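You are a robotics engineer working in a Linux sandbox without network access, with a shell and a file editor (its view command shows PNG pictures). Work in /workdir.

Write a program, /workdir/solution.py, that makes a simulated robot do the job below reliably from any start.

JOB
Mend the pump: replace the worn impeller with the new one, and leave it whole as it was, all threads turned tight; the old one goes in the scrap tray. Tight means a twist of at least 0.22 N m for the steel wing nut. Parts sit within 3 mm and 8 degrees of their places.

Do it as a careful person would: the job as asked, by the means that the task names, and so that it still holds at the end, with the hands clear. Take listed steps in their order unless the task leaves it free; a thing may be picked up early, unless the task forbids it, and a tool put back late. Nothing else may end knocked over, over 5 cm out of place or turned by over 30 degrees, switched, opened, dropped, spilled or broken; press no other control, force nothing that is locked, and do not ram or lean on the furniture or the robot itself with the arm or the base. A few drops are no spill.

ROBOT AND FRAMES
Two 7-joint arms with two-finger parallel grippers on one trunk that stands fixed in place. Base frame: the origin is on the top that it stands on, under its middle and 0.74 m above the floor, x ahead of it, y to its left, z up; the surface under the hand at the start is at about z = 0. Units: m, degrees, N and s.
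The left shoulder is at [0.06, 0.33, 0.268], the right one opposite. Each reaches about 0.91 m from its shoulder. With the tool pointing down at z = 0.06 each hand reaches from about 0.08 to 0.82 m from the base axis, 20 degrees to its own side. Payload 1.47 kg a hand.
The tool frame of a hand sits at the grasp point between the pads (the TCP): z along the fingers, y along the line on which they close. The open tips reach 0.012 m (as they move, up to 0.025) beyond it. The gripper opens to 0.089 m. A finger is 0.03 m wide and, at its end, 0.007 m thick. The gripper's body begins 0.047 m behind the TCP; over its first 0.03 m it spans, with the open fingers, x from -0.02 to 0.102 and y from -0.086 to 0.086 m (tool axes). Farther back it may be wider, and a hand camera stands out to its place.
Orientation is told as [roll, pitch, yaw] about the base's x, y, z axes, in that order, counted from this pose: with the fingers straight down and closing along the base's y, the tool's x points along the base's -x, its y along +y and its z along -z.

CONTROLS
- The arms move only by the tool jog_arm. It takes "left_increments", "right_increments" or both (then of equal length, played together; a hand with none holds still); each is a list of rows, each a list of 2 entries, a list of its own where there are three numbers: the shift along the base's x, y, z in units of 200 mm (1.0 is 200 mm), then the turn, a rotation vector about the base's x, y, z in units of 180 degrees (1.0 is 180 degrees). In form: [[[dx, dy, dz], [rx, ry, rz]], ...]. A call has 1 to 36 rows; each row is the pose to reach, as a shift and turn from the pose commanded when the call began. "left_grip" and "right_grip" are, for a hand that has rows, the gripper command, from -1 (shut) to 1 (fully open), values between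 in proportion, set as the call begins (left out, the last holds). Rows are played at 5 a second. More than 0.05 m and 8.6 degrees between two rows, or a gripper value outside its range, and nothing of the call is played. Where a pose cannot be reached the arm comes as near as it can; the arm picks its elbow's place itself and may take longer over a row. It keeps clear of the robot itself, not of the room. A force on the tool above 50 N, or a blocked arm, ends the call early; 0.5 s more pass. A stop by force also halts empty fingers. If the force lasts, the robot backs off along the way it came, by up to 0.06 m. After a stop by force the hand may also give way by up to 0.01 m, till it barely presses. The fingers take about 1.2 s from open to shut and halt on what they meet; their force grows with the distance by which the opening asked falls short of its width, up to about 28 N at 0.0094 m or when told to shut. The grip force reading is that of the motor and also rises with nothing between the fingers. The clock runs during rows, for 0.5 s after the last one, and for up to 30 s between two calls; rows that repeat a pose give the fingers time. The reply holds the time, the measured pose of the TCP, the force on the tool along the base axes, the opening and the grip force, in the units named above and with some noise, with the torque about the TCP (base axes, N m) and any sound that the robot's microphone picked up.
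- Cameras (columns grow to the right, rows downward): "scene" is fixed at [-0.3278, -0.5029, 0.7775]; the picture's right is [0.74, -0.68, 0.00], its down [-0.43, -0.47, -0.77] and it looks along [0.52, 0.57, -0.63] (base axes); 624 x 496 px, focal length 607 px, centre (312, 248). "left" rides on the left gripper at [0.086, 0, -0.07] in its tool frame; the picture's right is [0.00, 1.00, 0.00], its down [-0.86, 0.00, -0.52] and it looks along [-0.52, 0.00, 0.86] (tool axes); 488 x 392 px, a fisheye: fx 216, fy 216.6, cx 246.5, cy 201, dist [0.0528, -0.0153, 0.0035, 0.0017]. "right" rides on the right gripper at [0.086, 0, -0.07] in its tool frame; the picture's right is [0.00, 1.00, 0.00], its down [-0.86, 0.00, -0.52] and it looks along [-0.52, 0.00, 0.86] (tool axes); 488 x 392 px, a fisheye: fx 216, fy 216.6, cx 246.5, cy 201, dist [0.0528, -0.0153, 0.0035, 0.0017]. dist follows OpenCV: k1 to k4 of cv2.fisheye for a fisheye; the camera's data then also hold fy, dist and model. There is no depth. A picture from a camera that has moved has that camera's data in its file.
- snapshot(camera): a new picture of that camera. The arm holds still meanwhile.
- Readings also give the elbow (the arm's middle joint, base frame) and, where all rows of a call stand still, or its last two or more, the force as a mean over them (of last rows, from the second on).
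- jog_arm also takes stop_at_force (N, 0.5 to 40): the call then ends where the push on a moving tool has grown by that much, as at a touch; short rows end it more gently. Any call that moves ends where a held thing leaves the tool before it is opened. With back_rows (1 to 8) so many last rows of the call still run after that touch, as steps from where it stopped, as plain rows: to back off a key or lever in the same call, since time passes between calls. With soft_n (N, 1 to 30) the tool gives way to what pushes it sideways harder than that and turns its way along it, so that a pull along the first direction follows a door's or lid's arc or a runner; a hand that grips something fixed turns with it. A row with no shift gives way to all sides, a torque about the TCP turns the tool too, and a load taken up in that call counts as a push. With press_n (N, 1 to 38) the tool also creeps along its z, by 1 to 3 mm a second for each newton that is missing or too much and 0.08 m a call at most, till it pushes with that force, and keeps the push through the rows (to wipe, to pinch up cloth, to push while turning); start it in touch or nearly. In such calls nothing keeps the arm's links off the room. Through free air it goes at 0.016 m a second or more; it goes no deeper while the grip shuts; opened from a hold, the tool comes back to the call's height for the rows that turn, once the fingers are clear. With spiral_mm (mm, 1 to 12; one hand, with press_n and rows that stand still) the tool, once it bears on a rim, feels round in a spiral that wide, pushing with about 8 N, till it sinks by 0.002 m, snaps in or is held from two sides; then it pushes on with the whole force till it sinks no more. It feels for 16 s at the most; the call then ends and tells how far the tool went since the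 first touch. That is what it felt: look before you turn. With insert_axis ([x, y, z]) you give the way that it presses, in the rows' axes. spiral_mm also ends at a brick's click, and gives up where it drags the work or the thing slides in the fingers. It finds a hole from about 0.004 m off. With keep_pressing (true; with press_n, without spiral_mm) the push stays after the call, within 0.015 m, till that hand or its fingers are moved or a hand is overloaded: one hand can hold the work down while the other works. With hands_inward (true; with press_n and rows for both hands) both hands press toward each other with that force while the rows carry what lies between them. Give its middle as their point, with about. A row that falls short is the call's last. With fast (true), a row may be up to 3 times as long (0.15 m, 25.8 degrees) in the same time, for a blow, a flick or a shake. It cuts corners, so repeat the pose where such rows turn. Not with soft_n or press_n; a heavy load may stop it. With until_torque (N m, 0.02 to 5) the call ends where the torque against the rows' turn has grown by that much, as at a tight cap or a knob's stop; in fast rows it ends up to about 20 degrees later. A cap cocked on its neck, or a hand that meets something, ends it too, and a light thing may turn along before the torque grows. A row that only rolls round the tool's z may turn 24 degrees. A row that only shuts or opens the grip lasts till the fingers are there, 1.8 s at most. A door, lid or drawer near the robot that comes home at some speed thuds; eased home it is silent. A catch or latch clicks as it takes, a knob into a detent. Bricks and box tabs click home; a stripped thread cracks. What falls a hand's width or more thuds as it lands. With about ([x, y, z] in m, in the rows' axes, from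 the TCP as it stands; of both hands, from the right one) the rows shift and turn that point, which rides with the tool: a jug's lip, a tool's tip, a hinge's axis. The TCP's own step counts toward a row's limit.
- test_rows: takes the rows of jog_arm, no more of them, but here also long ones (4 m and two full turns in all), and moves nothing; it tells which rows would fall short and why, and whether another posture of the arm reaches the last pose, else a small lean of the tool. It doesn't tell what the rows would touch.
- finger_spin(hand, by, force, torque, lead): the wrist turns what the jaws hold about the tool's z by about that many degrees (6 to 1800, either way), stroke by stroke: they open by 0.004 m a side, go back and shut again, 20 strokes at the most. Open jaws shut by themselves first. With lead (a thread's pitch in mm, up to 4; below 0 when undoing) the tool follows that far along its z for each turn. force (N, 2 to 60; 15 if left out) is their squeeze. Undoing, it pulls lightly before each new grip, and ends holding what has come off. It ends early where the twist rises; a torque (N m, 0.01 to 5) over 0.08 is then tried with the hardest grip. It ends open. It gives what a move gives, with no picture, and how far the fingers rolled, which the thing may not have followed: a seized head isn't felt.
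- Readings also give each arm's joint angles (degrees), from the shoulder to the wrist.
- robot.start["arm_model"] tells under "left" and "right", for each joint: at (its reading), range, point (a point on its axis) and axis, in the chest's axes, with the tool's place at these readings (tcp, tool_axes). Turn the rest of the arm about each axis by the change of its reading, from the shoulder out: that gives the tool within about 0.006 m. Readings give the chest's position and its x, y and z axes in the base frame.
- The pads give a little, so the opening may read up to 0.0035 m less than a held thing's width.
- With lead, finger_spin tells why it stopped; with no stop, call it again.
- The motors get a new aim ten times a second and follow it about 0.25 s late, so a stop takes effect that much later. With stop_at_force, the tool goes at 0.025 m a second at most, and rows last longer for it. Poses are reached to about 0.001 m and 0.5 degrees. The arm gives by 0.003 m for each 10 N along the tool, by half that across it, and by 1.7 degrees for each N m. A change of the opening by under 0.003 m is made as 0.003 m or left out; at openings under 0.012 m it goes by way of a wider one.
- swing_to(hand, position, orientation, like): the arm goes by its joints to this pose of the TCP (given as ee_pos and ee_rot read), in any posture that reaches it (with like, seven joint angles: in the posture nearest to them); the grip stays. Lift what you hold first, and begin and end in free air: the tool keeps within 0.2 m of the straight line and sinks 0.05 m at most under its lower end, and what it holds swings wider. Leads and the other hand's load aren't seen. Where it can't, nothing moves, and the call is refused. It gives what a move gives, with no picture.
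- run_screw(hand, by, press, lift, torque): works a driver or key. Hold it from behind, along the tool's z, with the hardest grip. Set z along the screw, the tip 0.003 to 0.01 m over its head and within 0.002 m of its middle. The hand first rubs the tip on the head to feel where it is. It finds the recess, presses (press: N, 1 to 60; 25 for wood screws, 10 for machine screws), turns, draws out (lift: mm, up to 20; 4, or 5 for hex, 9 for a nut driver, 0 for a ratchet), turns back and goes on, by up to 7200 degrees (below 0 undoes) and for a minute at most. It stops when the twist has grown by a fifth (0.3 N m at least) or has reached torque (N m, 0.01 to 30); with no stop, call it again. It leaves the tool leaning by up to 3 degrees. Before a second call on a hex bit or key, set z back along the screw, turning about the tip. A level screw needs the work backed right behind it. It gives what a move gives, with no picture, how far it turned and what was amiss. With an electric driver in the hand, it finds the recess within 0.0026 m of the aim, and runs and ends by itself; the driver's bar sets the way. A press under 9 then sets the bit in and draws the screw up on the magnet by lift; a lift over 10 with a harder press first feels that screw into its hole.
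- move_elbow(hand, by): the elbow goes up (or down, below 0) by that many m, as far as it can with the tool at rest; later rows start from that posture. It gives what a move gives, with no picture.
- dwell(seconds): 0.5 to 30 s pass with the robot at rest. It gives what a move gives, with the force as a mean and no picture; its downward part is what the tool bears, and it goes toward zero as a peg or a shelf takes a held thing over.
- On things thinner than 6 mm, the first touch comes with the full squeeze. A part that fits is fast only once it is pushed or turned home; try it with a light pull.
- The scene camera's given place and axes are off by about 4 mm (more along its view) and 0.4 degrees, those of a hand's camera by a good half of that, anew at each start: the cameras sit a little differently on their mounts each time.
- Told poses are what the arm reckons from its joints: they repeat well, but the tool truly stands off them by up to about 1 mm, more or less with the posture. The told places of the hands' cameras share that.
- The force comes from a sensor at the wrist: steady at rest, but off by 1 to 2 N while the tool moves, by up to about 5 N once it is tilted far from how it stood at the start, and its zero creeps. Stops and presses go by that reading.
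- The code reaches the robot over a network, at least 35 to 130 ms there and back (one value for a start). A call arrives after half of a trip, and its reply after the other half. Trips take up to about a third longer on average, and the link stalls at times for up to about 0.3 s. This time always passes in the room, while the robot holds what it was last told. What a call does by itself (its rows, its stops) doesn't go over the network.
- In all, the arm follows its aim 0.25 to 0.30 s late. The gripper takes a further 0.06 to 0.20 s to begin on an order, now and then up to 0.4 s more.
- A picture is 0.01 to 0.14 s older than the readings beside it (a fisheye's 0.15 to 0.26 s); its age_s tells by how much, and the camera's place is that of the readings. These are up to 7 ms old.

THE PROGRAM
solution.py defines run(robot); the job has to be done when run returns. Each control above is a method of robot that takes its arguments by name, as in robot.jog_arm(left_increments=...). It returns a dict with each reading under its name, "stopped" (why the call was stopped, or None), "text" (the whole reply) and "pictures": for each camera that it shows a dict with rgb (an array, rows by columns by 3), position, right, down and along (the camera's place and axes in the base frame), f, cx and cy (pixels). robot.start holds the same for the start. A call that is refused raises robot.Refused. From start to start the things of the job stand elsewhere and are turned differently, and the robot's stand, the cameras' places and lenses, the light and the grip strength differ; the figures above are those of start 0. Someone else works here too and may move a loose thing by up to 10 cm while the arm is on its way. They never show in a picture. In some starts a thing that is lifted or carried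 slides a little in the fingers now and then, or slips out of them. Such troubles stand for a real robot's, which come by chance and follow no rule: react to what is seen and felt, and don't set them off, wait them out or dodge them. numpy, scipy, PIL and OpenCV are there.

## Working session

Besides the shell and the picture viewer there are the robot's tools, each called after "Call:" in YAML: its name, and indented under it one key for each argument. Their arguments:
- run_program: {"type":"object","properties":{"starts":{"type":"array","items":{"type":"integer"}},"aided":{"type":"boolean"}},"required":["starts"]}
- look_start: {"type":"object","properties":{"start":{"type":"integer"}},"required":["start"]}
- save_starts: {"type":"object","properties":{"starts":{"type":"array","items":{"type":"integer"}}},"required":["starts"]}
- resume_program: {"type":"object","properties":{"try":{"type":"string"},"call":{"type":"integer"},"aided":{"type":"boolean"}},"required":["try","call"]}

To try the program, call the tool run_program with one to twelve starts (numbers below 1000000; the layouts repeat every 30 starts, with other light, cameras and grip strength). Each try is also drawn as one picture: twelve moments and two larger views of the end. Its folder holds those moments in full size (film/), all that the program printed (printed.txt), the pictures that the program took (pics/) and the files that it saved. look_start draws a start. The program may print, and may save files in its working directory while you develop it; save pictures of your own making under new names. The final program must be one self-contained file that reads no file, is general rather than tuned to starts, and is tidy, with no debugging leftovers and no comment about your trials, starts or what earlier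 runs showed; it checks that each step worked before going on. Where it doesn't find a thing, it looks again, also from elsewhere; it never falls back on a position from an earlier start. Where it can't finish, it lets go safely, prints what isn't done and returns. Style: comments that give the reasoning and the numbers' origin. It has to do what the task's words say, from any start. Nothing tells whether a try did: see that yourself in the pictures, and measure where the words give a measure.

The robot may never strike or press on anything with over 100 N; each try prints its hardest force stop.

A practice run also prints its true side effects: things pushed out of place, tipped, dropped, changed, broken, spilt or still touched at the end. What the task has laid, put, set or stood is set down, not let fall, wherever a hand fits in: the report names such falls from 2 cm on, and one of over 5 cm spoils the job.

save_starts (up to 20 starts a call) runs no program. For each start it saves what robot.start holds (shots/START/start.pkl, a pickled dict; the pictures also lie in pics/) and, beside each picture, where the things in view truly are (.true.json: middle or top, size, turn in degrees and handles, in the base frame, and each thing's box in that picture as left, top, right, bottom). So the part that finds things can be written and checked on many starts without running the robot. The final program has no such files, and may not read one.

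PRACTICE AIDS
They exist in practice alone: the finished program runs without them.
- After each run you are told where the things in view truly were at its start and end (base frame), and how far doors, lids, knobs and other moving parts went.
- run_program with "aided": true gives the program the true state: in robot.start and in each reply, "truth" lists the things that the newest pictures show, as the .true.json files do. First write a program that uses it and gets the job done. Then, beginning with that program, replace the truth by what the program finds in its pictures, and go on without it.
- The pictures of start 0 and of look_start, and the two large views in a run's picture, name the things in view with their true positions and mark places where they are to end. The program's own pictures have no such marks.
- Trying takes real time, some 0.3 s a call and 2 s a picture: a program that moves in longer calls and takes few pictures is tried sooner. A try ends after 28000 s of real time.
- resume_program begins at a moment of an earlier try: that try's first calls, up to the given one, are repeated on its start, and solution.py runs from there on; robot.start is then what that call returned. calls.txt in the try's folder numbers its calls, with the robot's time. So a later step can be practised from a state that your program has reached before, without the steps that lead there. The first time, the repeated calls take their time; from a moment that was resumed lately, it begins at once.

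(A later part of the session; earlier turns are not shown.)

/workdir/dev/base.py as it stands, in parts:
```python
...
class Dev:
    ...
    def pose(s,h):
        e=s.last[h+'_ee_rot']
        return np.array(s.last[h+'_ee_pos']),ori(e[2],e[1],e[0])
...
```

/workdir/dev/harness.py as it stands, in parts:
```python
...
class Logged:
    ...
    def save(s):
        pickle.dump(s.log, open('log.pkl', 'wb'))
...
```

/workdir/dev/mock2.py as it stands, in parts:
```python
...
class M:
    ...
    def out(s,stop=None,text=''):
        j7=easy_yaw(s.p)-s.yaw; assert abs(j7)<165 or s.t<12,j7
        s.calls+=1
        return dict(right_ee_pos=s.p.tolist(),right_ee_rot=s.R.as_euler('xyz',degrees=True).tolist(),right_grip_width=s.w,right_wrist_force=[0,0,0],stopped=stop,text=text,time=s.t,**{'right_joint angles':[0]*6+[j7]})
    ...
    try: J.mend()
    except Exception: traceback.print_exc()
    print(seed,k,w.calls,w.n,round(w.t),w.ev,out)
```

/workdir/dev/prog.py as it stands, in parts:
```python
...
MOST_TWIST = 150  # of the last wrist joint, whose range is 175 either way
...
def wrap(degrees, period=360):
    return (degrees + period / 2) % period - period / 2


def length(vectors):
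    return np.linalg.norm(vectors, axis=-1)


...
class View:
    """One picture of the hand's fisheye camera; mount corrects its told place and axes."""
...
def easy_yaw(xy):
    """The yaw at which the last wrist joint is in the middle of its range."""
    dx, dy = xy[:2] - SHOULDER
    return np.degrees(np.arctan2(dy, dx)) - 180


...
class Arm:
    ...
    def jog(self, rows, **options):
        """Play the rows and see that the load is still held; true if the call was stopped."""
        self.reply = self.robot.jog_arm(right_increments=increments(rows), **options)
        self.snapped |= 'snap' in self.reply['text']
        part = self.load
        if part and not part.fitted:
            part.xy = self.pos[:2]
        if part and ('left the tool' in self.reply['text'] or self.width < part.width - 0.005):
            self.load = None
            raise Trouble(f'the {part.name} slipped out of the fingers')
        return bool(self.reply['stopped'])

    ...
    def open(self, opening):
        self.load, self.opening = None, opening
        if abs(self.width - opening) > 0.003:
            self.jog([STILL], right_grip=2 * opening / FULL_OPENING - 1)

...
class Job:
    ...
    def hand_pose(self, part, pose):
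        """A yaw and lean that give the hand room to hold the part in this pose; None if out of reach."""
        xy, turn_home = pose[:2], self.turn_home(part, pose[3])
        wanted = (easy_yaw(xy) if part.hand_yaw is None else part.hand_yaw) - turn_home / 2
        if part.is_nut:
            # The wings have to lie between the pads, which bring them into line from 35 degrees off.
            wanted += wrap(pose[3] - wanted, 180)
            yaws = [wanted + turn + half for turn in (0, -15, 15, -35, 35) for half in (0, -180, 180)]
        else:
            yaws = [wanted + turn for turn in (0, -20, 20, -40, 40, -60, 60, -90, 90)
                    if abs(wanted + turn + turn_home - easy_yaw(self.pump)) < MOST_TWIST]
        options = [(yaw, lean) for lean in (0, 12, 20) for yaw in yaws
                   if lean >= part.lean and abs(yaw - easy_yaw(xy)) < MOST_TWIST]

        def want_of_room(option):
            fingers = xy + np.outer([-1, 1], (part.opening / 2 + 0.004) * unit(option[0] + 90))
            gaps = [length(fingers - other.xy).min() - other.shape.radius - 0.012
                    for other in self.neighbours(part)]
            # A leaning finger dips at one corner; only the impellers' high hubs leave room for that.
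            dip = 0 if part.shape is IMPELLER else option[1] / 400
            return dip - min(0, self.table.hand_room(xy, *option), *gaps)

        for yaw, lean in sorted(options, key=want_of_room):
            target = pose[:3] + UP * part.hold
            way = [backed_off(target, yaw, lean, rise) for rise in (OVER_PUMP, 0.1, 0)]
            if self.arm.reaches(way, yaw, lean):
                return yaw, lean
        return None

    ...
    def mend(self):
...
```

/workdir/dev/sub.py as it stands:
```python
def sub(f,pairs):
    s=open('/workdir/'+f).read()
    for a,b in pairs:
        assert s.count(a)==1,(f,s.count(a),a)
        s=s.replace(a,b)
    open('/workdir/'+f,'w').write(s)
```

```bash
cd /workdir; python - <<'E'
import sys; sys.path.insert(0,'dev')
from sub import sub
sub('src/e_job.py',[("""            wanted += wrap(pose[3] - wanted, 180)
            yaws = [wanted + turn + half for turn in (0, -15, 15, -35, 35) for half in (0, -180, 180)]
""","""            wanted = easy_yaw(xy) + wrap(pose[3] - easy_yaw(xy), 180)
            yaws = [wanted + turn + half for turn in (0, -15, 15, -35, 35) for half in (0, -180, 180)
                    if abs(wanted + half - easy_yaw(xy)) < MOST_TWIST - 15]
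""")])
sub('dev/mock2.py',[("            r*=1.01\n","            r*=1.01\n        return xy if length(xy-s.C)>0.16 else s.C+np.array([0.03,0.24])\n"),
("    print(seed,k,w.calls,w.n,round(w.t),w.ev,out)","    if 'mended' not in out[-1]: print(seed,k,w.calls,w.n,round(w.t),w.ev[-6:],out[-6:])"),
("except Exception: traceback.print_exc()","except Exception: out.append(traceback.format_exc()[-200:])")])
E
cat src/[a-e]_*.py > dev/prog.py; cd dev; time python mock2.py 0 96 0.06 0.04 2>&1 | sed 's/Trouble: the //g; s/ out of the fingers//g' | cut -c1-520
```

```text
18 20 532 52 746 ['slip new impeller', 'slip new impeller', 'move new impeller', 'miss', 'slip new impeller', 'slip new impeller'] ['new impeller slipped', 'new impeller slipped', 'fingers shut to 0 m, not on the new impeller', 'new impeller slipped', 'new impeller slipped', 'Not done: put on the new impeller; put on the impeller cap; put on the housing; put on the wear ring; put on the strainer; put on the first wing nut; ']
59 9 519 79 701 ['slip strainer', 'move strainer', 'miss', 'move strainer', 'slip housing', 'move nut'] ['housing slipped', 'housing is not to be found', 'housing is not to be found', 'housing is not to be found', 'housing is not to be found', 'Not done: take off the housing; take off the impeller cap; put the worn impeller in the tray; see that the shaft is bare; put on the new impeller; put']
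71 9 498 76 682 ['slip nut', 'slip housing', 'move nut'] ['housing slipped', 'housing is not to be found', 'housing is not to be found', 'housing is not to be found', 'housing is not to be found', 'Not done: take off the housing; take off the impeller cap; put the worn impeller in the tray; see that the shaft is bare; put on the new impeller; put']
83 9 654 99 868 ['move wear ring', 'move new impeller', 'miss', 'slip housing', 'move strainer', 'move nut'] ['housing slipped', 'housing is not to be found', 'housing is not to be found', 'housing is not to be found', 'housing is not to be found', 'Not done: put on the housing; put on the wear ring; put on the strainer; put on the first wing nut; put on the second wing nut; put on the third wing ']
real	1m46.693s
user	1m46.523s
sys	0m0.344s
```

```bash
cd /workdir; cat > dev/wrap.py <<'E'
def run(robot):
    L = Logged(robot); J = Job(L); lines = []
    import builtins
    def say(*a):
        lines.append('%d/%.0fs ' % (len(L.log), L.time) + ' '.join(map(str, a)))
    def pr(*a):
        say(*a); builtins.print(lines[-1][:110], flush=True)
    globals()['print'] = pr
    old = View.confirms
    def confirms(v, part, pose, score):
        ok = old(v, part, pose, score)
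        for e in L.log[::-1]:
            if 'pic' in e:
                e.setdefault('fits', []).append((part.name, pose.copy(), float(score), bool(ok))); e['mount'] = J.mount.copy(); break
        say('  see', part.name, np.round(pose, 4).tolist(), round(float(score), 2), ok)
        return ok
    View.confirms = confirms
    steps = list(J.steps()); oldp = J.persist; it = iter(steps)
    def persist(step, part):
        L.tag = next(it)[0]; say(L.tag, None if J.pump is None else np.round(J.pump, 4).tolist(), round(J.studs, 2))
        r = oldp(step, part)
        open('steps.txt', 'w').write('\n'.join(lines))
        return r
    J.persist = persist
    try:
        J.mend()
    except Exception:
        pr(traceback.format_exc()[-600:]); builtins.print(traceback.format_exc()[-500:])
    open('steps.txt', 'w').write('\n'.join(lines)); L.save()
E
cat > dev/build.sh <<'E'
cd /workdir; cat src/[a-e]_*.py > dev/prog.py
if [ "$1" = final ]; then cat src/[a-f]_*.py > solution.py; else cat src/[a-e]_*.py dev/harness.py dev/wrap.py > solution.py; fi
python -m py_compile solution.py && wc -l solution.py
E
sh dev/build.sh
```

```text
1148 solution.py
```

Call:
run_program:
  starts: [15,17,18,21,23,24,25,27,29,1,2,3]
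  aided: true

```text
start 15: the program ran to its end; ended at 557 s after 341 calls; force stops 0; side effects: none; picture: runs/020_start15/film.png
truly, at the start (base frame, m): pump gasket middle [0.175, 0.05, 0.101], turned -90.0 degrees; new impeller middle [0.108, -0.153, 0.013], turned -16.0 degrees; pump housing middle [0.184, 0.042, 0.129], turned -90.0 degrees; pump strainer middle [0.175, 0.05, 0.164], turned -90.0 degrees; steel wing nut middle [0.237, 0.05, 0.177], turned -90.0 degrees; steel wing nut middle [0.144, 0.104, 0.177], turned -90.0 degrees; steel wing nut middle [0.144, -0.004, 0.177], turned -90.0 degrees; scrap tray top [0.276, -0.145, 0.004], turned 55.0 degrees; scrap tray middle [0.276, -0.145, 0.014], turned -125.0 degrees; pump leaflet middle [0.451, 0.199, 0.133], turned -95.0 degrees; pump motor middle [0.175, 0.05, 0.088], turned -90.0 degrees
truly, at the end (base frame, m): pump gasket middle [0.25, 0.3, 0.002], turned -90.0 degrees; new impeller middle [0.108, -0.153, 0.013], turned -16.0 degrees; pump housing middle [0.259, 0.291, 0.029], turned -90.0 degrees; wear ring middle [0.37, -0.279, 0.007], turned -91.0 degrees; pump strainer middle [0.461, -0.16, 0.025], turned -90.0 degrees; impeller cap middle [0.175, 0.05, 0.145], turned -90.0 degrees; steel wing nut middle [0.46, -0.299, 0.01], turned -127.0 degrees; steel wing nut middle [0.391, -0.369, 0.01], turned -152.0 degrees; steel wing nut middle [0.301, -0.339, 0.01], turned -163.0 degrees; worn impeller middle [0.175, 0.05, 0.125], turned -90.0 degrees; scrap tray top [0.276, -0.145, 0.004], turned 55.0 degrees; slide box middle [0.28, -0.46, 0.01], turned -94.0 degrees; scrap tray middle [0.276, -0.145, 0.014], turned -125.0 degrees; pump leaflet middle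 [0.451, 0.199, 0.133], turned -95.0 degrees
truly, parts that move: green mailer left lid wing turns from 90 (shut) to 0 (open) degrees: 0 at the start, 0 to 0 on the way, 0 at the end; green mailer left back ear turns from 90 (shut) to 0 (open) degrees: 0 at the start, 0 to 0 on the way, 0 at the end; green mailer left inner wall turns from 90 (shut) to 0 (open) degrees: -0 at the start, -0 to -0 on the way, -0 at the end; green mailer tuck flap turns from 90 (shut) to 0 (open) degrees: -0 at the start, -0 to -0 on the way, -0 at the end; green mailer left wall top turns from 90 (shut) to 0 (open) degrees: -0 at the start, -0 to -0 on the way, -0 at the end; green mailer lid turns from 90 (shut) to 0 (open) degrees: -0 at the start, -0 to -0 on the way, -0 at the end; green mailer left outer wall turns from 90 (shut) to 0 (open) degrees: -0 at the start, -0 to -0 on the way, -0 at the end
330/537s Trouble: the hand did not get to [0.25 0.3  0.35]
331/538s Trouble: the hand did not get to [0.25 0.3  0.35]
332/539s Trouble: the hand did not get to [0.25 0.3  0.35]
333/540s Trouble: the hand did not get to [0.25 0.3  0.35]
334/541s Trouble: the hand did not get to [0.25 0.3  0.35]
341/557s Not done: take off the housing; take off the impeller cap; put the worn impeller in the tray; see tha

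start 17: the program ran to its end; ended at 1655 s after 974 calls; force stops 0; side effects: none; picture: runs/020_start17/film.png
truly, at the start (base frame, m): pump gasket middle [0.175, 0.05, 0.101], turned -90.0 degrees; new impeller middle [0.136, -0.203, 0.013], turned 20.0 degrees; pump housing middle [0.184, 0.042, 0.129], turned -90.0 degrees; pump strainer middle [0.175, 0.05, 0.164], turned -90.0 degrees; steel wing nut middle [0.237, 0.05, 0.177], turned -90.0 degrees; steel wing nut middle [0.144, 0.104, 0.177], turned -90.0 degrees; steel wing nut middle [0.144, -0.004, 0.177], turned -90.0 degrees; scrap tray top [0.298, -0.19, 0.004], turned 114.0 degrees; pump leaflet middle [0.446, 0.214, 0.133], turned -89.0 degrees; scrap tray middle [0.298, -0.19, 0.014], turned -66.0 degrees; pump motor middle [0.175, 0.05, 0.088], turned -90.0 degrees; slide box middle [0.28, -0.46, 0.01], turned -94.0 degrees
truly, at the end (base frame, m): pump gasket middle [0.216, 0.22, 0.001], turned -91.0 degrees; new impeller middle [0.175, 0.051, 0.125], turned 28.0 degrees; pump housing middle [0.183, 0.043, 0.126], turned -91.0 degrees; pump strainer middle [0.174, 0.052, 0.161], turned -91.0 degrees; steel wing nut middle [0.236, 0.05, 0.174], turned -58.0 degrees; steel wing nut middle [0.145, 0.106, 0.174], turned -13.0 degrees; steel wing nut middle [0.142, -0.002, 0.174], turned -21.0 degrees; worn impeller middle [0.298, -0.192, 0.017], turned -90.0 degrees; scrap tray top [0.298, -0.19, 0.004], turned 114.0 degrees; scrap tray middle [0.298, -0.19, 0.014], turned -66.0 degrees; slide box middle [0.28, -0.46, 0.01], turned -94.0 degrees; pump leaflet middle [0.446, 0.214, 0.133], turned -89.0 degrees
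truly, parts that move: green mailer left lid wing turns from 90 (shut) to 0 (open) degrees: 0 at the start, 0 to 0 on the way, 0 at the end; green mailer left inner wall turns from 90 (shut) to 0 (open) degrees: -0 at the start, -0 to -0 on the way, -0 at the end; green mailer left back ear turns from 90 (shut) to 0 (open) degrees: 0 at the start, 0 to 0 on the way, 0 at the end; green mailer left outer wall turns from 90 (shut) to 0 (open) degrees: -0 at the start, -0 to -0 on the way, -0 at the end; green mailer tuck flap turns from 90 (shut) to 0 (open) degrees: -0 at the start, -0 to -0 on the way, -0 at the end; green mailer lid turns from 90 (shut) to 0 (open) degrees: -0 at the start, -0 to -0 on the way, -0 at the end; green mailer left wall top turns from 90 (shut) to 0 (open) degrees: -0 at the start, -0 to -0 on the way, -0 at the end
482/740s Trouble: the fingers shut to 0.0 m, not on the wear ring
974/1655s The pump is mended.

start 18: the program ran to its end; ended at 860 s after 549 calls; force stops 0; side effects: none; picture: runs/020_start18/film.png
truly, at the start (base frame, m): pump gasket middle [0.175, 0.05, 0.101], turned -90.0 degrees; new impeller middle [0.032, -0.115, 0.013], turned 62.0 degrees; pump housing middle [0.184, 0.042, 0.129], turned -90.0 degrees; pump strainer middle [0.175, 0.05, 0.164], turned -90.0 degrees; steel wing nut middle [0.237, 0.05, 0.177], turned -90.0 degrees; steel wing nut middle [0.144, 0.104, 0.177], turned -90.0 degrees; steel wing nut middle [0.144, -0.004, 0.177], turned -90.0 degrees; scrap tray top [0.186, -0.135, 0.004], turned -160.0 degrees; pump leaflet middle [0.446, 0.073, 0.133], turned -91.0 degrees; pump motor middle [0.175, 0.05, 0.088], turned -90.0 degrees
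truly, at the end (base frame, m): pump gasket middle [0.257, 0.309, 0.002], turned -96.0 degrees; new impeller middle [0.175, 0.051, 0.125], turned 89.0 degrees; pump housing middle [0.254, 0.3, 0.029], turned -95.0 degrees; wear ring middle [0.492, -0.27, 0.007], turned -90.0 degrees; pump strainer middle [0.341, -0.217, 0.025], turned -87.0 degrees; impeller cap middle [0.175, 0.05, 0.145], turned -91.0 degrees; steel wing nut middle [0.381, -0.359, 0.01], turned -162.0 degrees; steel wing nut middle [0.461, -0.359, 0.01], turned -158.0 degrees; steel wing nut middle [0.311, -0.348, 0.01], turned -165.0 degrees; worn impeller middle [0.184, -0.138, 0.017], turned -89.0 degrees; scrap tray top [0.186, -0.135, 0.004], turned -160.0 degrees; slide box middle [0.28, -0.46, 0.01], turned -94.0 degrees; scrap tray middle [0.186, -0.135, 0.014], turned 20.0 degrees
truly, parts that move: green mailer left lid wing turns from 90 (shut) to 0 (open) degrees: 0 at the start, 0 to 0 on the way, 0 at the end; green mailer left back ear turns from 90 (shut) to 0 (open) degrees: 0 at the start, 0 to 0 on the way, 0 at the end; green mailer left inner wall turns from 90 (shut) to 0 (open) degrees: -0 at the start, -0 to -0 on the way, -0 at the end; green mailer left wall top turns from 90 (shut) to 0 (open) degrees: -0 at the start, -0 to -0 on the way, -0 at the end; green mailer tuck flap turns from 90 (shut) to 0 (open) degrees: -0 at the start, -0 to -0 on the way, -0 at the end; green mailer left outer wall turns from 90 (shut) to 0 (open) degrees: -0 at the start, -0 to -0 on the way, -0 at the end; green mailer lid turns from 90 (shut) to 0 (open) degrees: -0 at the start, -0 to -0 on the way, -0 at the end
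446/706s Trouble: the housing slipped out of the fingers
469/732s Trouble: the hand did not get to [0.248 0.305 0.35 ]
494/770s Trouble: the hand did not get to [0.246 0.307 0.35 ]
517/806s Trouble: the hand did not get to [0.245 0.306 0.35 ]
542/843s Trouble: the hand did not get to [0.245 0.307 0.35 ]
549/860s Not done: put on the housing; put on the wear ring; put on the strainer; put on the first wing nut; p

start 21: the program ran to its end; ended at 1516 s after 900 calls; force stops 0; side effects: none; picture: runs/020_start21/film.png
truly, at the start (base frame, m): pump gasket middle [0.175, 0.0, 0.101], turned -90.0 degrees; new impeller middle [0.05, -0.157, 0.013], turned 57.0 degrees; pump housing middle [0.184, -0.008, 0.129], turned -90.0 degrees; pump strainer middle [0.175, 0.0, 0.164], turned -90.0 degrees; steel wing nut middle [0.237, 0.0, 0.177], turned -90.0 degrees; steel wing nut middle [0.144, 0.054, 0.177], turned -90.0 degrees; steel wing nut middle [0.144, -0.054, 0.177], turned -90.0 degrees; scrap tray top [0.25, -0.273, 0.004], turned 117.0 degrees; pump leaflet middle [0.476, 0.015, 0.133], turned -81.0 degrees; pump motor middle [0.175, 0.0, 0.088], turned -90.0 degrees
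truly, at the end (base frame, m): pump gasket middle [0.174, 0.003, 0.101], turned -86.0 degrees; new impeller middle [0.174, 0.003, 0.125], turned 36.0 degrees; pump housing middle [0.184, -0.004, 0.129], turned -86.0 degrees; pump strainer middle [0.174, 0.003, 0.164], turned -86.0 degrees; steel wing nut middle [0.236, 0.007, 0.176], turned -146.0 degrees; steel wing nut middle [0.139, 0.054, 0.176], turned -142.0 degrees; steel wing nut middle [0.147, -0.053, 0.176], turned -123.0 degrees; worn impeller middle [0.25, -0.279, 0.017], turned -90.0 degrees; scrap tray top [0.25, -0.273, 0.004], turned 117.0 degrees; scrap tray middle [0.25, -0.273, 0.014], turned -63.0 degrees; slide box middle [0.28, -0.51, 0.01], turned -94.0 degrees; pump leaflet middle [0.476, 0.015, 0.133], turned -81.0 degrees
truly, parts that move: green mailer left lid wing turns from 90 (shut) to 0 (open) degrees: 0 at the start, 0 to 0 on the way, 0 at the end; green mailer left inner wall turns from 90 (shut) to 0 (open) degrees: -0 at the start, -0 to -0 on the way, -0 at the end; green mailer left back ear turns from 90 (shut) to 0 (open) degrees: 0 at the start, 0 to 0 on the way, 0 at the end; green mailer left wall top turns from 90 (shut) to 0 (open) degrees: -0 at the start, -0 to -0 on the way, -0 at the end; green mailer left outer wall turns from 90 (shut) to 0 (open) degrees: -0 at the start, -0 to -0 on the way, -0 at the end; green mailer tuck flap turns from 90 (shut) to 0 (open) degrees: -0 at the start, -0 to -0 on the way, -0 at the end; green mailer lid turns from 90 (shut) to 0 (open) degrees: -0 at the start, -0 to -0 on the way, -0 at the end
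597/976s Trouble: the second wing nut does not go on
900/1516s The pump is mended.

start 23: the program ran to its end; ended at 1391 s after 900 calls; force stops 0; side effects: none; picture: runs/020_start23/film.png
truly, at the start (base frame, m): pump gasket middle [0.175, 0.05, 0.101], turned -90.0 degrees; new impeller middle [0.07, -0.192, 0.013], turned -102.0 degrees; pump housing middle [0.184, 0.042, 0.129], turned -90.0 degrees; pump strainer middle [0.175, 0.05, 0.164], turned -90.0 degrees; steel wing nut middle [0.237, 0.05, 0.177], turned -90.0 degrees; steel wing nut middle [0.144, 0.104, 0.177], turned -90.0 degrees; steel wing nut middle [0.144, -0.004, 0.177], turned -90.0 degrees; scrap tray top [0.275, -0.13, 0.004], turned 114.0 degrees; scrap tray middle [0.275, -0.13, 0.014], turned -66.0 degrees; pump leaflet middle [0.501, 0.241, 0.133], turned -87.0 degrees; pump motor middle [0.175, 0.05, 0.088], turned -90.0 degrees
truly, at the end (base frame, m): pump gasket middle [0.17, 0.043, 0.101], turned -95.0 degrees; new impeller middle [0.169, 0.043, 0.125], turned -96.0 degrees; pump housing middle [0.178, 0.034, 0.129], turned -95.0 degrees; pump strainer middle [0.169, 0.043, 0.164], turned -95.0 degrees; steel wing nut middle [0.231, 0.037, 0.177], turned -65.0 degrees; steel wing nut middle [0.143, 0.099, 0.177], turned -41.0 degrees; steel wing nut middle [0.134, -0.008, 0.177], turned -99.0 degrees; worn impeller middle [0.276, -0.136, 0.017], turned -90.0 degrees; scrap tray top [0.275, -0.13, 0.004], turned 114.0 degrees; slide box middle [0.28, -0.46, 0.01], turned -94.0 degrees; scrap tray middle [0.275, -0.13, 0.014], turned -66.0 degrees; pump leaflet middle [0.501, 0.241, 0.133], turned -87.0 degrees
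truly, parts that move: green mailer left inner wall turns from 90 (shut) to 0 (open) degrees: -0 at the start, -0 to -0 on the way, -0 at the end; green mailer left lid wing turns from 90 (shut) to 0 (open) degrees: 0 at the start, 0 to 0 on the way, 0 at the end; green mailer left wall top turns from 90 (shut) to 0 (open) degrees: -0 at the start, -0 to -0 on the way, -0 at the end; green mailer left back ear turns from 90 (shut) to 0 (open) degrees: 0 at the start, 0 to 0 on the way, 0 at the end; green mailer left outer wall turns from 90 (shut) to 0 (open) degrees: -0 at the start, -0 to -0 on the way, -0 at the end
769/1200s Trouble: the fingers shut to 0.0347 m, not on the third wing nut
900/1391s The pump is mended.

start 24: the program ran to its end; ended at 1627 s after 971 calls; force stops 0; side effects: none; picture: runs/020_start24/film.png
truly, at the start (base frame, m): pump gasket middle [0.175, 0.0, 0.101], turned -90.0 degrees; new impeller middle [0.072, -0.151, 0.013], turned 155.0 degrees; pump housing middle [0.184, -0.008, 0.129], turned -90.0 degrees; pump strainer middle [0.175, 0.0, 0.164], turned -90.0 degrees; steel wing nut middle [0.237, 0.0, 0.177], turned -90.0 degrees; steel wing nut middle [0.144, 0.054, 0.177], turned -90.0 degrees; steel wing nut middle [0.144, -0.054, 0.177], turned -90.0 degrees; scrap tray top [0.257, -0.28, 0.004], turned 93.0 degrees; pump leaflet middle [0.45, 0.027, 0.133], turned -86.0 degrees; slide box middle [0.28, -0.51, 0.01], turned -94.0 degrees; pump motor middle [0.175, 0.0, 0.088], turned -90.0 degrees
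truly, at the end (base frame, m): pump gasket middle [0.175, 0.001, 0.101], turned -87.0 degrees; new impeller middle [0.175, 0.001, 0.125], turned 156.0 degrees; pump housing middle [0.185, -0.007, 0.129], turned -86.0 degrees; pump strainer middle [0.175, 0.001, 0.164], turned -87.0 degrees; steel wing nut middle [0.236, 0.004, 0.177], turned -54.0 degrees; steel wing nut middle [0.14, 0.053, 0.177], turned -31.0 degrees; steel wing nut middle [0.147, -0.055, 0.177], turned -37.0 degrees; worn impeller middle [0.257, -0.282, 0.017], turned -93.0 degrees; scrap tray top [0.257, -0.28, 0.004], turned 93.0 degrees; scrap tray middle [0.257, -0.28, 0.014], turned -87.0 degrees; slide box middle [0.28, -0.51, 0.01], turned -94.0 degrees; pump leaflet middle [0.45, 0.027, 0.133], turned -86.0 degrees
truly, parts that move: green mailer left lid wing turns from 90 (shut) to 0 (open) degrees: 0 at the start, 0 to 0 on the way, 0 at the end; green mailer left inner wall turns from 90 (shut) to 0 (open) degrees: -0 at the start, -0 to -0 on the way, -0 at the end; green mailer left back ear turns from 90 (shut) to 0 (open) degrees: 0 at the start, 0 to 0 on the way, 0 at the end; green mailer left outer wall turns from 90 (shut) to 0 (open) degrees: -0 at the start, -0 to -0 on the way, -0 at the end; green mailer tuck flap turns from 90 (shut) to 0 (open) degrees: -0 at the start, -0 to -0 on the way, -0 at the end; green mailer lid turns from 90 (shut) to 0 (open) degrees: -0 at the start, -0 to -0 on the way, -0 at the end; green mailer left wall top turns from 90 (shut) to 0 (open) degrees: -0 at the start, -0 to -0 on the way, -0 at the end
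538/870s Trouble: the strainer does not go on
586/959s Trouble: the fingers shut to 0.0 m, not on the first wing nut
971/1627s The pump is mended.

start 25: the program ran to its end; ended at 1007 s after 662 calls; force stops 0; side effects: none; picture: runs/020_start25/film.png
truly, at the start (base frame, m): pump gasket middle [0.175, 0.05, 0.101], turned -90.0 degrees; new impeller middle [0.042, -0.161, 0.013], turned 28.0 degrees; pump housing middle [0.184, 0.042, 0.129], turned -90.0 degrees; pump strainer middle [0.175, 0.05, 0.164], turned -90.0 degrees; steel wing nut middle [0.237, 0.05, 0.177], turned -90.0 degrees; steel wing nut middle [0.144, 0.104, 0.177], turned -90.0 degrees; steel wing nut middle [0.144, -0.004, 0.177], turned -90.0 degrees; scrap tray top [0.301, -0.138, 0.004], turned 66.0 degrees; pump leaflet middle [0.509, 0.06, 0.133], turned -94.0 degrees; scrap tray middle [0.301, -0.138, 0.014], turned -114.0 degrees; pump motor middle [0.175, 0.05, 0.088], turned -90.0 degrees
truly, at the end (base frame, m): pump gasket middle [0.177, 0.05, 0.102], turned -91.0 degrees; new impeller middle [0.175, 0.05, 0.125], turned 28.0 degrees; pump housing middle [0.186, 0.042, 0.129], turned -91.0 degrees; pump strainer middle [0.176, 0.049, 0.164], turned -91.0 degrees; steel wing nut middle [0.209, 0.31, 0.01], turned -105.0 degrees; steel wing nut middle [0.38, -0.389, 0.01], turned -151.0 degrees; steel wing nut middle [0.459, -0.39, 0.01], turned -147.0 degrees; worn impeller middle [0.303, -0.14, 0.017], turned -90.0 degrees; scrap tray top [0.301, -0.138, 0.004], turned 66.0 degrees; slide box middle [0.28, -0.46, 0.01], turned -94.0 degrees; scrap tray middle [0.301, -0.138, 0.014], turned -114.0 degrees
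truly, parts that move: green mailer left lid wing turns from 90 (shut) to 0 (open) degrees: 0 at the start, 0 to 0 on the way, 0 at the end; green mailer left back ear turns from 90 (shut) to 0 (open) degrees: 0 at the start, 0 to 0 on the way, 0 at the end; green mailer left inner wall turns from 90 (shut) to 0 (open) degrees: -0 at the start, -0 to -0 on the way, -0 at the end; green mailer left wall top turns from 90 (shut) to 0 (open) degrees: -0 at the start, -0 to -0 on the way, -0 at the end; green mailer tuck flap turns from 90 (shut) to 0 (open) degrees: -0 at the start, -0 to -0 on the way, -0 at the end; green mailer lid turns from 90 (shut) to 0 (open) degrees: -0 at the start, -0 to -0 on the way, -0 at the end; green mailer left outer wall turns from 90 (shut) to 0 (open) degrees: -0 at the start, -0 to -0 on the way, -0 at the end
423/675s Trouble: the fingers met something on their way to the impeller cap
439/697s Trouble: the fingers met something on their way to the impeller cap
455/719s Trouble: the fingers met something on their way to the impeller cap
582/910s Trouble: the fingers shut to 0.0 m, not on the first wing nut
601/933s Trouble: the fingers shut to 0.0 m, not on the first wing nut
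620/953s Trouble: the fingers shut to 0.0 m, not on the first wing nut
639/976s Trouble: the fingers shut to 0.0 m, not on the first wing nut
658/998s Trouble: the fingers shut to 0.0 m, not on the first wing nut
662/1007s Not done: put on the first wing nut; put on the second wing nut; put on the third wing nut; tighten

start 27: the program ran to its end; ended at 872 s after 571 calls; force stops 0; side effects: none; picture: runs/020_start27/film.png
truly, at the start (base frame, m): pump gasket middle [0.175, 0.05, 0.101], turned -90.0 degrees; new impeller middle [0.034, -0.195, 0.013], turned -133.0 degrees; pump housing middle [0.184, 0.042, 0.129], turned -90.0 degrees; pump strainer middle [0.175, 0.05, 0.164], turned -90.0 degrees; steel wing nut middle [0.237, 0.05, 0.177], turned -90.0 degrees; steel wing nut middle [0.144, 0.104, 0.177], turned -90.0 degrees; steel wing nut middle [0.144, -0.004, 0.177], turned -90.0 degrees; scrap tray top [0.184, -0.193, 0.004], turned 85.0 degrees; pump leaflet middle [0.47, 0.107, 0.133], turned -83.0 degrees; pump motor middle [0.175, 0.05, 0.088], turned -90.0 degrees
truly, at the end (base frame, m): pump gasket middle [0.239, 0.299, 0.002], turned -91.0 degrees; new impeller middle [0.175, 0.051, 0.125], turned -150.0 degrees; pump housing middle [0.247, 0.293, 0.029], turned -91.0 degrees; wear ring middle [0.3, -0.32, 0.007], turned -90.0 degrees; pump strainer middle [0.349, -0.18, 0.025], turned -90.0 degrees; impeller cap middle [0.175, 0.051, 0.145], turned -93.0 degrees; steel wing nut middle [0.469, -0.24, 0.01], turned -156.0 degrees; steel wing nut middle [0.41, -0.299, 0.01], turned -160.0 degrees; steel wing nut middle [0.299, -0.059, 0.01], turned -108.0 degrees; worn impeller middle [0.184, -0.194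, 0.017], turned -90.0 degrees; scrap tray top [0.184, -0.193, 0.004], turned 85.0 degrees; slide box middle [0.28, -0.46, 0.01], turned -94.0 degrees; scrap tray middle [0.184, -0.193, 0.014], turned -95.0 degrees
truly, parts that move: green mailer left lid wing turns from 90 (shut) to 0 (open) degrees: 0 at the start, 0 to 0 on the way, 0 at the end; green mailer left inner wall turns from 90 (shut) to 0 (open) degrees: -0 at the start, -0 to -0 on the way, -0 at the end; green mailer left back ear turns from 90 (shut) to 0 (open) degrees: 0 at the start, 0 to 0 on the way, 0 at the end; green mailer left wall top turns from 90 (shut) to 0 (open) degrees: -0 at the start, -0 to -0 on the way, -0 at the end; green mailer tuck flap turns from 90 (shut) to 0 (open) degrees: -0 at the start, -0 to -0 on the way, -0 at the end; green mailer left outer wall turns from 90 (shut) to 0 (open) degrees: -0 at the start, -0 to -0 on the way, -0 at the end
317/523s Trouble: the hand did not get to [0.24 0.3  0.35]
471/718s Trouble: the hand did not get to [0.24  0.301 0.35 ]
496/754s Trouble: the hand did not get to [0.239 0.302 0.35 ]
519/789s Trouble: the hand did not get to [0.239 0.303 0.35 ]
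541/821s Trouble: the hand did not get to [0.239 0.302 0.35 ]
564/856s Trouble: the hand did not get to [0.239 0.302 0.35 ]
571/872s Not done: put on the housing; put on the wear ring; put on the strainer; put on the first wing nut; p

start 29: the program ran to its end; ended at 880 s after 562 calls; force stops 0; side effects: none; picture: runs/020_start29/film.png
truly, at the start (base frame, m): pump gasket middle [0.175, 0.05, 0.101], turned -90.0 degrees; new impeller middle [0.093, -0.123, 0.013], turned 58.0 degrees; pump housing middle [0.184, 0.042, 0.129], turned -90.0 degrees; pump strainer middle [0.175, 0.05, 0.164], turned -90.0 degrees; steel wing nut middle [0.237, 0.05, 0.177], turned -90.0 degrees; steel wing nut middle [0.144, 0.104, 0.177], turned -90.0 degrees; steel wing nut middle [0.144, -0.004, 0.177], turned -90.0 degrees; scrap tray top [0.256, -0.146, 0.004], turned 37.0 degrees; pump leaflet middle [0.437, 0.217, 0.133], turned -97.0 degrees
truly, at the end (base frame, m): pump gasket middle [0.176, 0.05, 0.102], turned -90.0 degrees; new impeller middle [0.176, 0.05, 0.125], turned 30.0 degrees; pump housing middle [0.252, 0.293, 0.026], turned -89.0 degrees; wear ring middle [0.37, -0.25, 0.007], turned -89.0 degrees; pump strainer middle [0.418, -0.1, 0.025], turned -90.0 degrees; impeller cap middle [0.175, 0.05, 0.145], turned -94.0 degrees; steel wing nut middle [0.3, -0.319, 0.01], turned -143.0 degrees; steel wing nut middle [0.47, -0.23, 0.01], turned -139.0 degrees; steel wing nut middle [0.379, -0.349, 0.01], turned -139.0 degrees; worn impeller middle [0.257, -0.15, 0.017], turned -90.0 degrees; scrap tray top [0.256, -0.146, 0.004], turned 37.0 degrees; slide box middle [0.28, -0.46, 0.01], turned -94.0 degrees; scrap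 tray middle [0.256, -0.146, 0.014], turned -143.0 degrees; pump leaflet middle [0.437, 0.217, 0.133], turned -97.0 degrees
truly, parts that move: green mailer left inner wall turns from 90 (shut) to 0 (open) degrees: -0 at the start, -0 to -0 on the way, -0 at the end; green mailer left lid wing turns from 90 (shut) to 0 (open) degrees: 0 at the start, 0 to 0 on the way, 0 at the end; green mailer left wall top turns from 90 (shut) to 0 (open) degrees: -0 at the start, -0 to -0 on the way, -0 at the end; green mailer left back ear turns from 90 (shut) to 0 (open) degrees: 0 at the start, 0 to 0 on the way, 0 at the end; green mailer left outer wall turns from 90 (shut) to 0 (open) degrees: -0 at the start, -0 to -0 on the way, -0 at the end; green mailer tuck flap turns from 90 (shut) to 0 (open) degrees: -0 at the start, -0 to -0 on the way, -0 at the end
321/533s Trouble: the hand did not get to [0.24 0.3  0.35]
322/534s Trouble: the hand did not get to [0.24 0.3  0.35]
323/535s Trouble: the hand did not get to [0.24 0.3  0.35]
324/536s Trouble: the hand did not get to [0.24 0.3  0.35]
474/747s Trouble: the hand did not get to [0.24  0.299 0.35 ]
496/780s Trouble: the hand did not get to [0.242 0.3   0.35 ]
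521/816s Trouble: the hand did not get to [0.243 0.3   0.35 ]
543/849s Trouble: the hand did not get to [0.244 0.302 0.35 ]
559/874s Trouble: the hand did not get to [0.244 0.302 0.203]
562/880s Not done: put on the housing; put on the wear ring; put on the strainer; put on the first wing nut; p

start 1: the program ran to its end; ended at 959 s after 638 calls; force stops 0; side effects: none; picture: runs/020_start1/film.png
truly, at the start (base frame, m): pump gasket middle [0.175, 0.05, 0.101], turned -90.0 degrees; new impeller middle [0.112, -0.126, 0.013], turned 46.0 degrees; pump housing middle [0.184, 0.042, 0.129], turned -90.0 degrees; pump strainer middle [0.175, 0.05, 0.164], turned -90.0 degrees; steel wing nut middle [0.237, 0.05, 0.177], turned -90.0 degrees; steel wing nut middle [0.144, 0.104, 0.177], turned -90.0 degrees; steel wing nut middle [0.144, -0.004, 0.177], turned -90.0 degrees; scrap tray top [0.245, -0.156, 0.004], turned 86.0 degrees; pump leaflet middle [0.415, 0.165, 0.133], turned -98.0 degrees; pump motor middle [0.175, 0.05, 0.088], turned -90.0 degrees; scrap tray middle [0.245, -0.156, 0.014], turned -94.0 degrees
truly, at the end (base frame, m): pump gasket middle [0.228, 0.301, 0.002], turned -90.0 degrees; new impeller middle [0.175, 0.051, 0.125], turned 31.0 degrees; pump housing middle [0.237, 0.293, 0.029], turned -90.0 degrees; wear ring middle [0.3, -0.31, 0.007], turned -90.0 degrees; pump strainer middle [0.409, -0.151, 0.025], turned -85.0 degrees; impeller cap middle [0.175, 0.051, 0.145], turned -90.0 degrees; steel wing nut middle [0.489, -0.26, 0.01], turned -132.0 degrees; steel wing nut middle [0.343, -0.233, 0.007], turned 166.0 degrees; steel wing nut middle [0.38, -0.369, 0.01], turned -166.0 degrees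; worn impeller middle [0.244, -0.158, 0.017], turned -90.0 degrees; scrap tray top [0.245, -0.156, 0.004], turned 86.0 degrees; slide box middle [0.28, -0.46, 0.01], turned -94.0 degrees; scrap tray middle [0.245, -0.156, 0.014], turned -94.0 degrees
truly, parts that move: green mailer left lid wing turns from 90 (shut) to 0 (open) degrees: 0 at the start, 0 to 0 on the way, 0 at the end; green mailer left inner wall turns from 90 (shut) to 0 (open) degrees: -0 at the start, -0 to -0 on the way, -0 at the end; green mailer left back ear turns from 90 (shut) to 0 (open) degrees: 0 at the start, 0 to 0 on the way, 0 at the end; green mailer left wall top turns from 90 (shut) to 0 (open) degrees: -0 at the start, -0 to -0 on the way, -0 at the end; green mailer left outer wall turns from 90 (shut) to 0 (open) degrees: -0 at the start, -0 to -0 on the way, -0 at the end; green mailer lid turns from 90 (shut) to 0 (open) degrees: -0 at the start, -0 to -0 on the way, -0 at the end; green mailer tuck flap turns from 90 (shut) to 0 (open) degrees: -0 at the start, -0 to -0 on the way, -0 at the end
182/307s Trouble: the second wing nut slipped out of the fingers
383/602s Trouble: the hand did not get to [0.23 0.3  0.35]
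537/809s Trouble: the hand did not get to [0.23 0.3  0.35]
559/840s Trouble: the hand did not get to [0.229 0.301 0.35 ]
584/875s Trouble: the hand did not get to [0.228 0.301 0.35 ]
606/909s Trouble: the hand did not get to [0.228 0.301 0.35 ]
631/943s Trouble: the hand did not get to [0.228 0.301 0.35 ]
638/959s Not done: put on the housing; put on the wear ring; put on the strainer; put on the first wing nut; p

start 2: the program ran to its end; ended at 1432 s after 902 calls; force stops 0; side effects: none; picture: runs/020_start2/film.png
truly, at the start (base frame, m): pump gasket middle [0.175, 0.05, 0.101], turned -90.0 degrees; new impeller middle [0.032, -0.159, 0.013], turned 25.0 degrees; pump housing middle [0.184, 0.042, 0.129], turned -90.0 degrees; pump strainer middle [0.175, 0.05, 0.164], turned -90.0 degrees; steel wing nut middle [0.237, 0.05, 0.177], turned -90.0 degrees; steel wing nut middle [0.144, 0.104, 0.177], turned -90.0 degrees; steel wing nut middle [0.144, -0.004, 0.177], turned -90.0 degrees; scrap tray top [0.287, -0.186, 0.004], turned 99.0 degrees; pump leaflet middle [0.464, 0.207, 0.133], turned -101.0 degrees; pump motor middle [0.175, 0.05, 0.088], turned -90.0 degrees; scrap tray middle [0.287, -0.186, 0.014], turned -81.0 degrees
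truly, at the end (base frame, m): pump gasket middle [0.176, 0.051, 0.101], turned -90.0 degrees; new impeller middle [0.176, 0.05, 0.125], turned 31.0 degrees; pump housing middle [0.185, 0.043, 0.129], turned -90.0 degrees; pump strainer middle [0.176, 0.05, 0.164], turned -90.0 degrees; steel wing nut middle [0.238, 0.05, 0.176], turned -146.0 degrees; steel wing nut middle [0.145, 0.104, 0.176], turned -131.0 degrees; steel wing nut middle [0.145, -0.003, 0.176], turned -133.0 degrees; worn impeller middle [0.287, -0.189, 0.017], turned -89.0 degrees; scrap tray top [0.287, -0.186, 0.004], turned 99.0 degrees; slide box middle [0.28, -0.46, 0.01], turned -94.0 degrees; scrap tray middle [0.287, -0.186, 0.014], turned -81.0 degrees; pump leaflet middle [0.464, 0.207, 0.133], turned -101.0 degrees
truly, parts that move: green mailer left inner wall turns from 90 (shut) to 0 (open) degrees: -0 at the start, -0 to -0 on the way, -0 at the end; green mailer left lid wing turns from 90 (shut) to 0 (open) degrees: 0 at the start, 0 to 0 on the way, 0 at the end; green mailer left wall top turns from 90 (shut) to 0 (open) degrees: -0 at the start, -0 to -0 on the way, -0 at the end; green mailer left back ear turns from 90 (shut) to 0 (open) degrees: 0 at the start, 0 to 0 on the way, 0 at the end; green mailer left outer wall turns from 90 (shut) to 0 (open) degrees: -0 at the start, -0 to -0 on the way, -0 at the end; green mailer lid turns from 90 (shut) to 0 (open) degrees: -0 at the start, -0 to -0 on the way, -0 at the end; green mailer tuck flap turns from 90 (shut) to 0 (open) degrees: -0 at the start, -0 to -0 on the way, -0 at the end
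902/1432s The pump is mended.

start 3: the program ran to its end; ended at 1392 s after 871 calls; force stops 0; side effects: none; picture: runs/020_start3/film.png
truly, at the start (base frame, m): pump gasket middle [0.175, 0.05, 0.101], turned -90.0 degrees; new impeller middle [0.098, -0.216, 0.013], turned -166.0 degrees; pump housing middle [0.184, 0.042, 0.129], turned -90.0 degrees; pump strainer middle [0.175, 0.05, 0.164], turned -90.0 degrees; steel wing nut middle [0.237, 0.05, 0.177], turned -90.0 degrees; steel wing nut middle [0.144, 0.104, 0.177], turned -90.0 degrees; steel wing nut middle [0.144, -0.004, 0.177], turned -90.0 degrees; scrap tray top [0.245, -0.168, 0.004], turned 84.0 degrees; pump leaflet middle [0.479, 0.068, 0.133], turned -104.0 degrees; scrap tray middle [0.245, -0.168, 0.014], turned -96.0 degrees; slide box middle [0.28, -0.46, 0.01], turned -94.0 degrees; pump motor middle [0.175, 0.05, 0.088], turned -90.0 degrees
truly, at the end (base frame, m): pump gasket middle [0.175, 0.051, 0.101], turned -90.0 degrees; new impeller middle [0.175, 0.051, 0.125], turned -149.0 degrees; pump housing middle [0.184, 0.043, 0.129], turned -90.0 degrees; pump strainer middle [0.176, 0.051, 0.164], turned -90.0 degrees; steel wing nut middle [0.237, 0.05, 0.177], turned -58.0 degrees; steel wing nut middle [0.144, 0.104, 0.177], turned -36.0 degrees; steel wing nut middle [0.144, -0.003, 0.177], turned -38.0 degrees; worn impeller middle [0.244, -0.171, 0.017], turned -90.0 degrees; scrap tray top [0.245, -0.168, 0.004], turned 84.0 degrees; slide box middle [0.28, -0.46, 0.01], turned -94.0 degrees; scrap tray middle [0.245, -0.168, 0.014], turned -96.0 degrees
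truly, parts that move: green mailer left inner wall turns from 90 (shut) to 0 (open) degrees: -0 at the start, -0 to -0 on the way, -0 at the end; green mailer left lid wing turns from 90 (shut) to 0 (open) degrees: 0 at the start, 0 to 0 on the way, 0 at the end; green mailer left back ear turns from 90 (shut) to 0 (open) degrees: 0 at the start, 0 to 0 on the way, 0 at the end; green mailer left outer wall turns from 90 (shut) to 0 (open) degrees: -0 at the start, -0 to -0 on the way, -0 at the end; green mailer lid turns from 90 (shut) to 0 (open) degrees: -0 at the start, -0 to -0 on the way, -0 at the end; green mailer left wall top turns from 90 (shut) to 0 (open) degrees: -0 at the start, -0 to -0 on the way, -0 at the end; green mailer tuck flap turns from 90 (shut) to 0 (open) degrees: -0 at the start, -0 to -0 on the way, -0 at the end
871/1392s The pump is mended.
```

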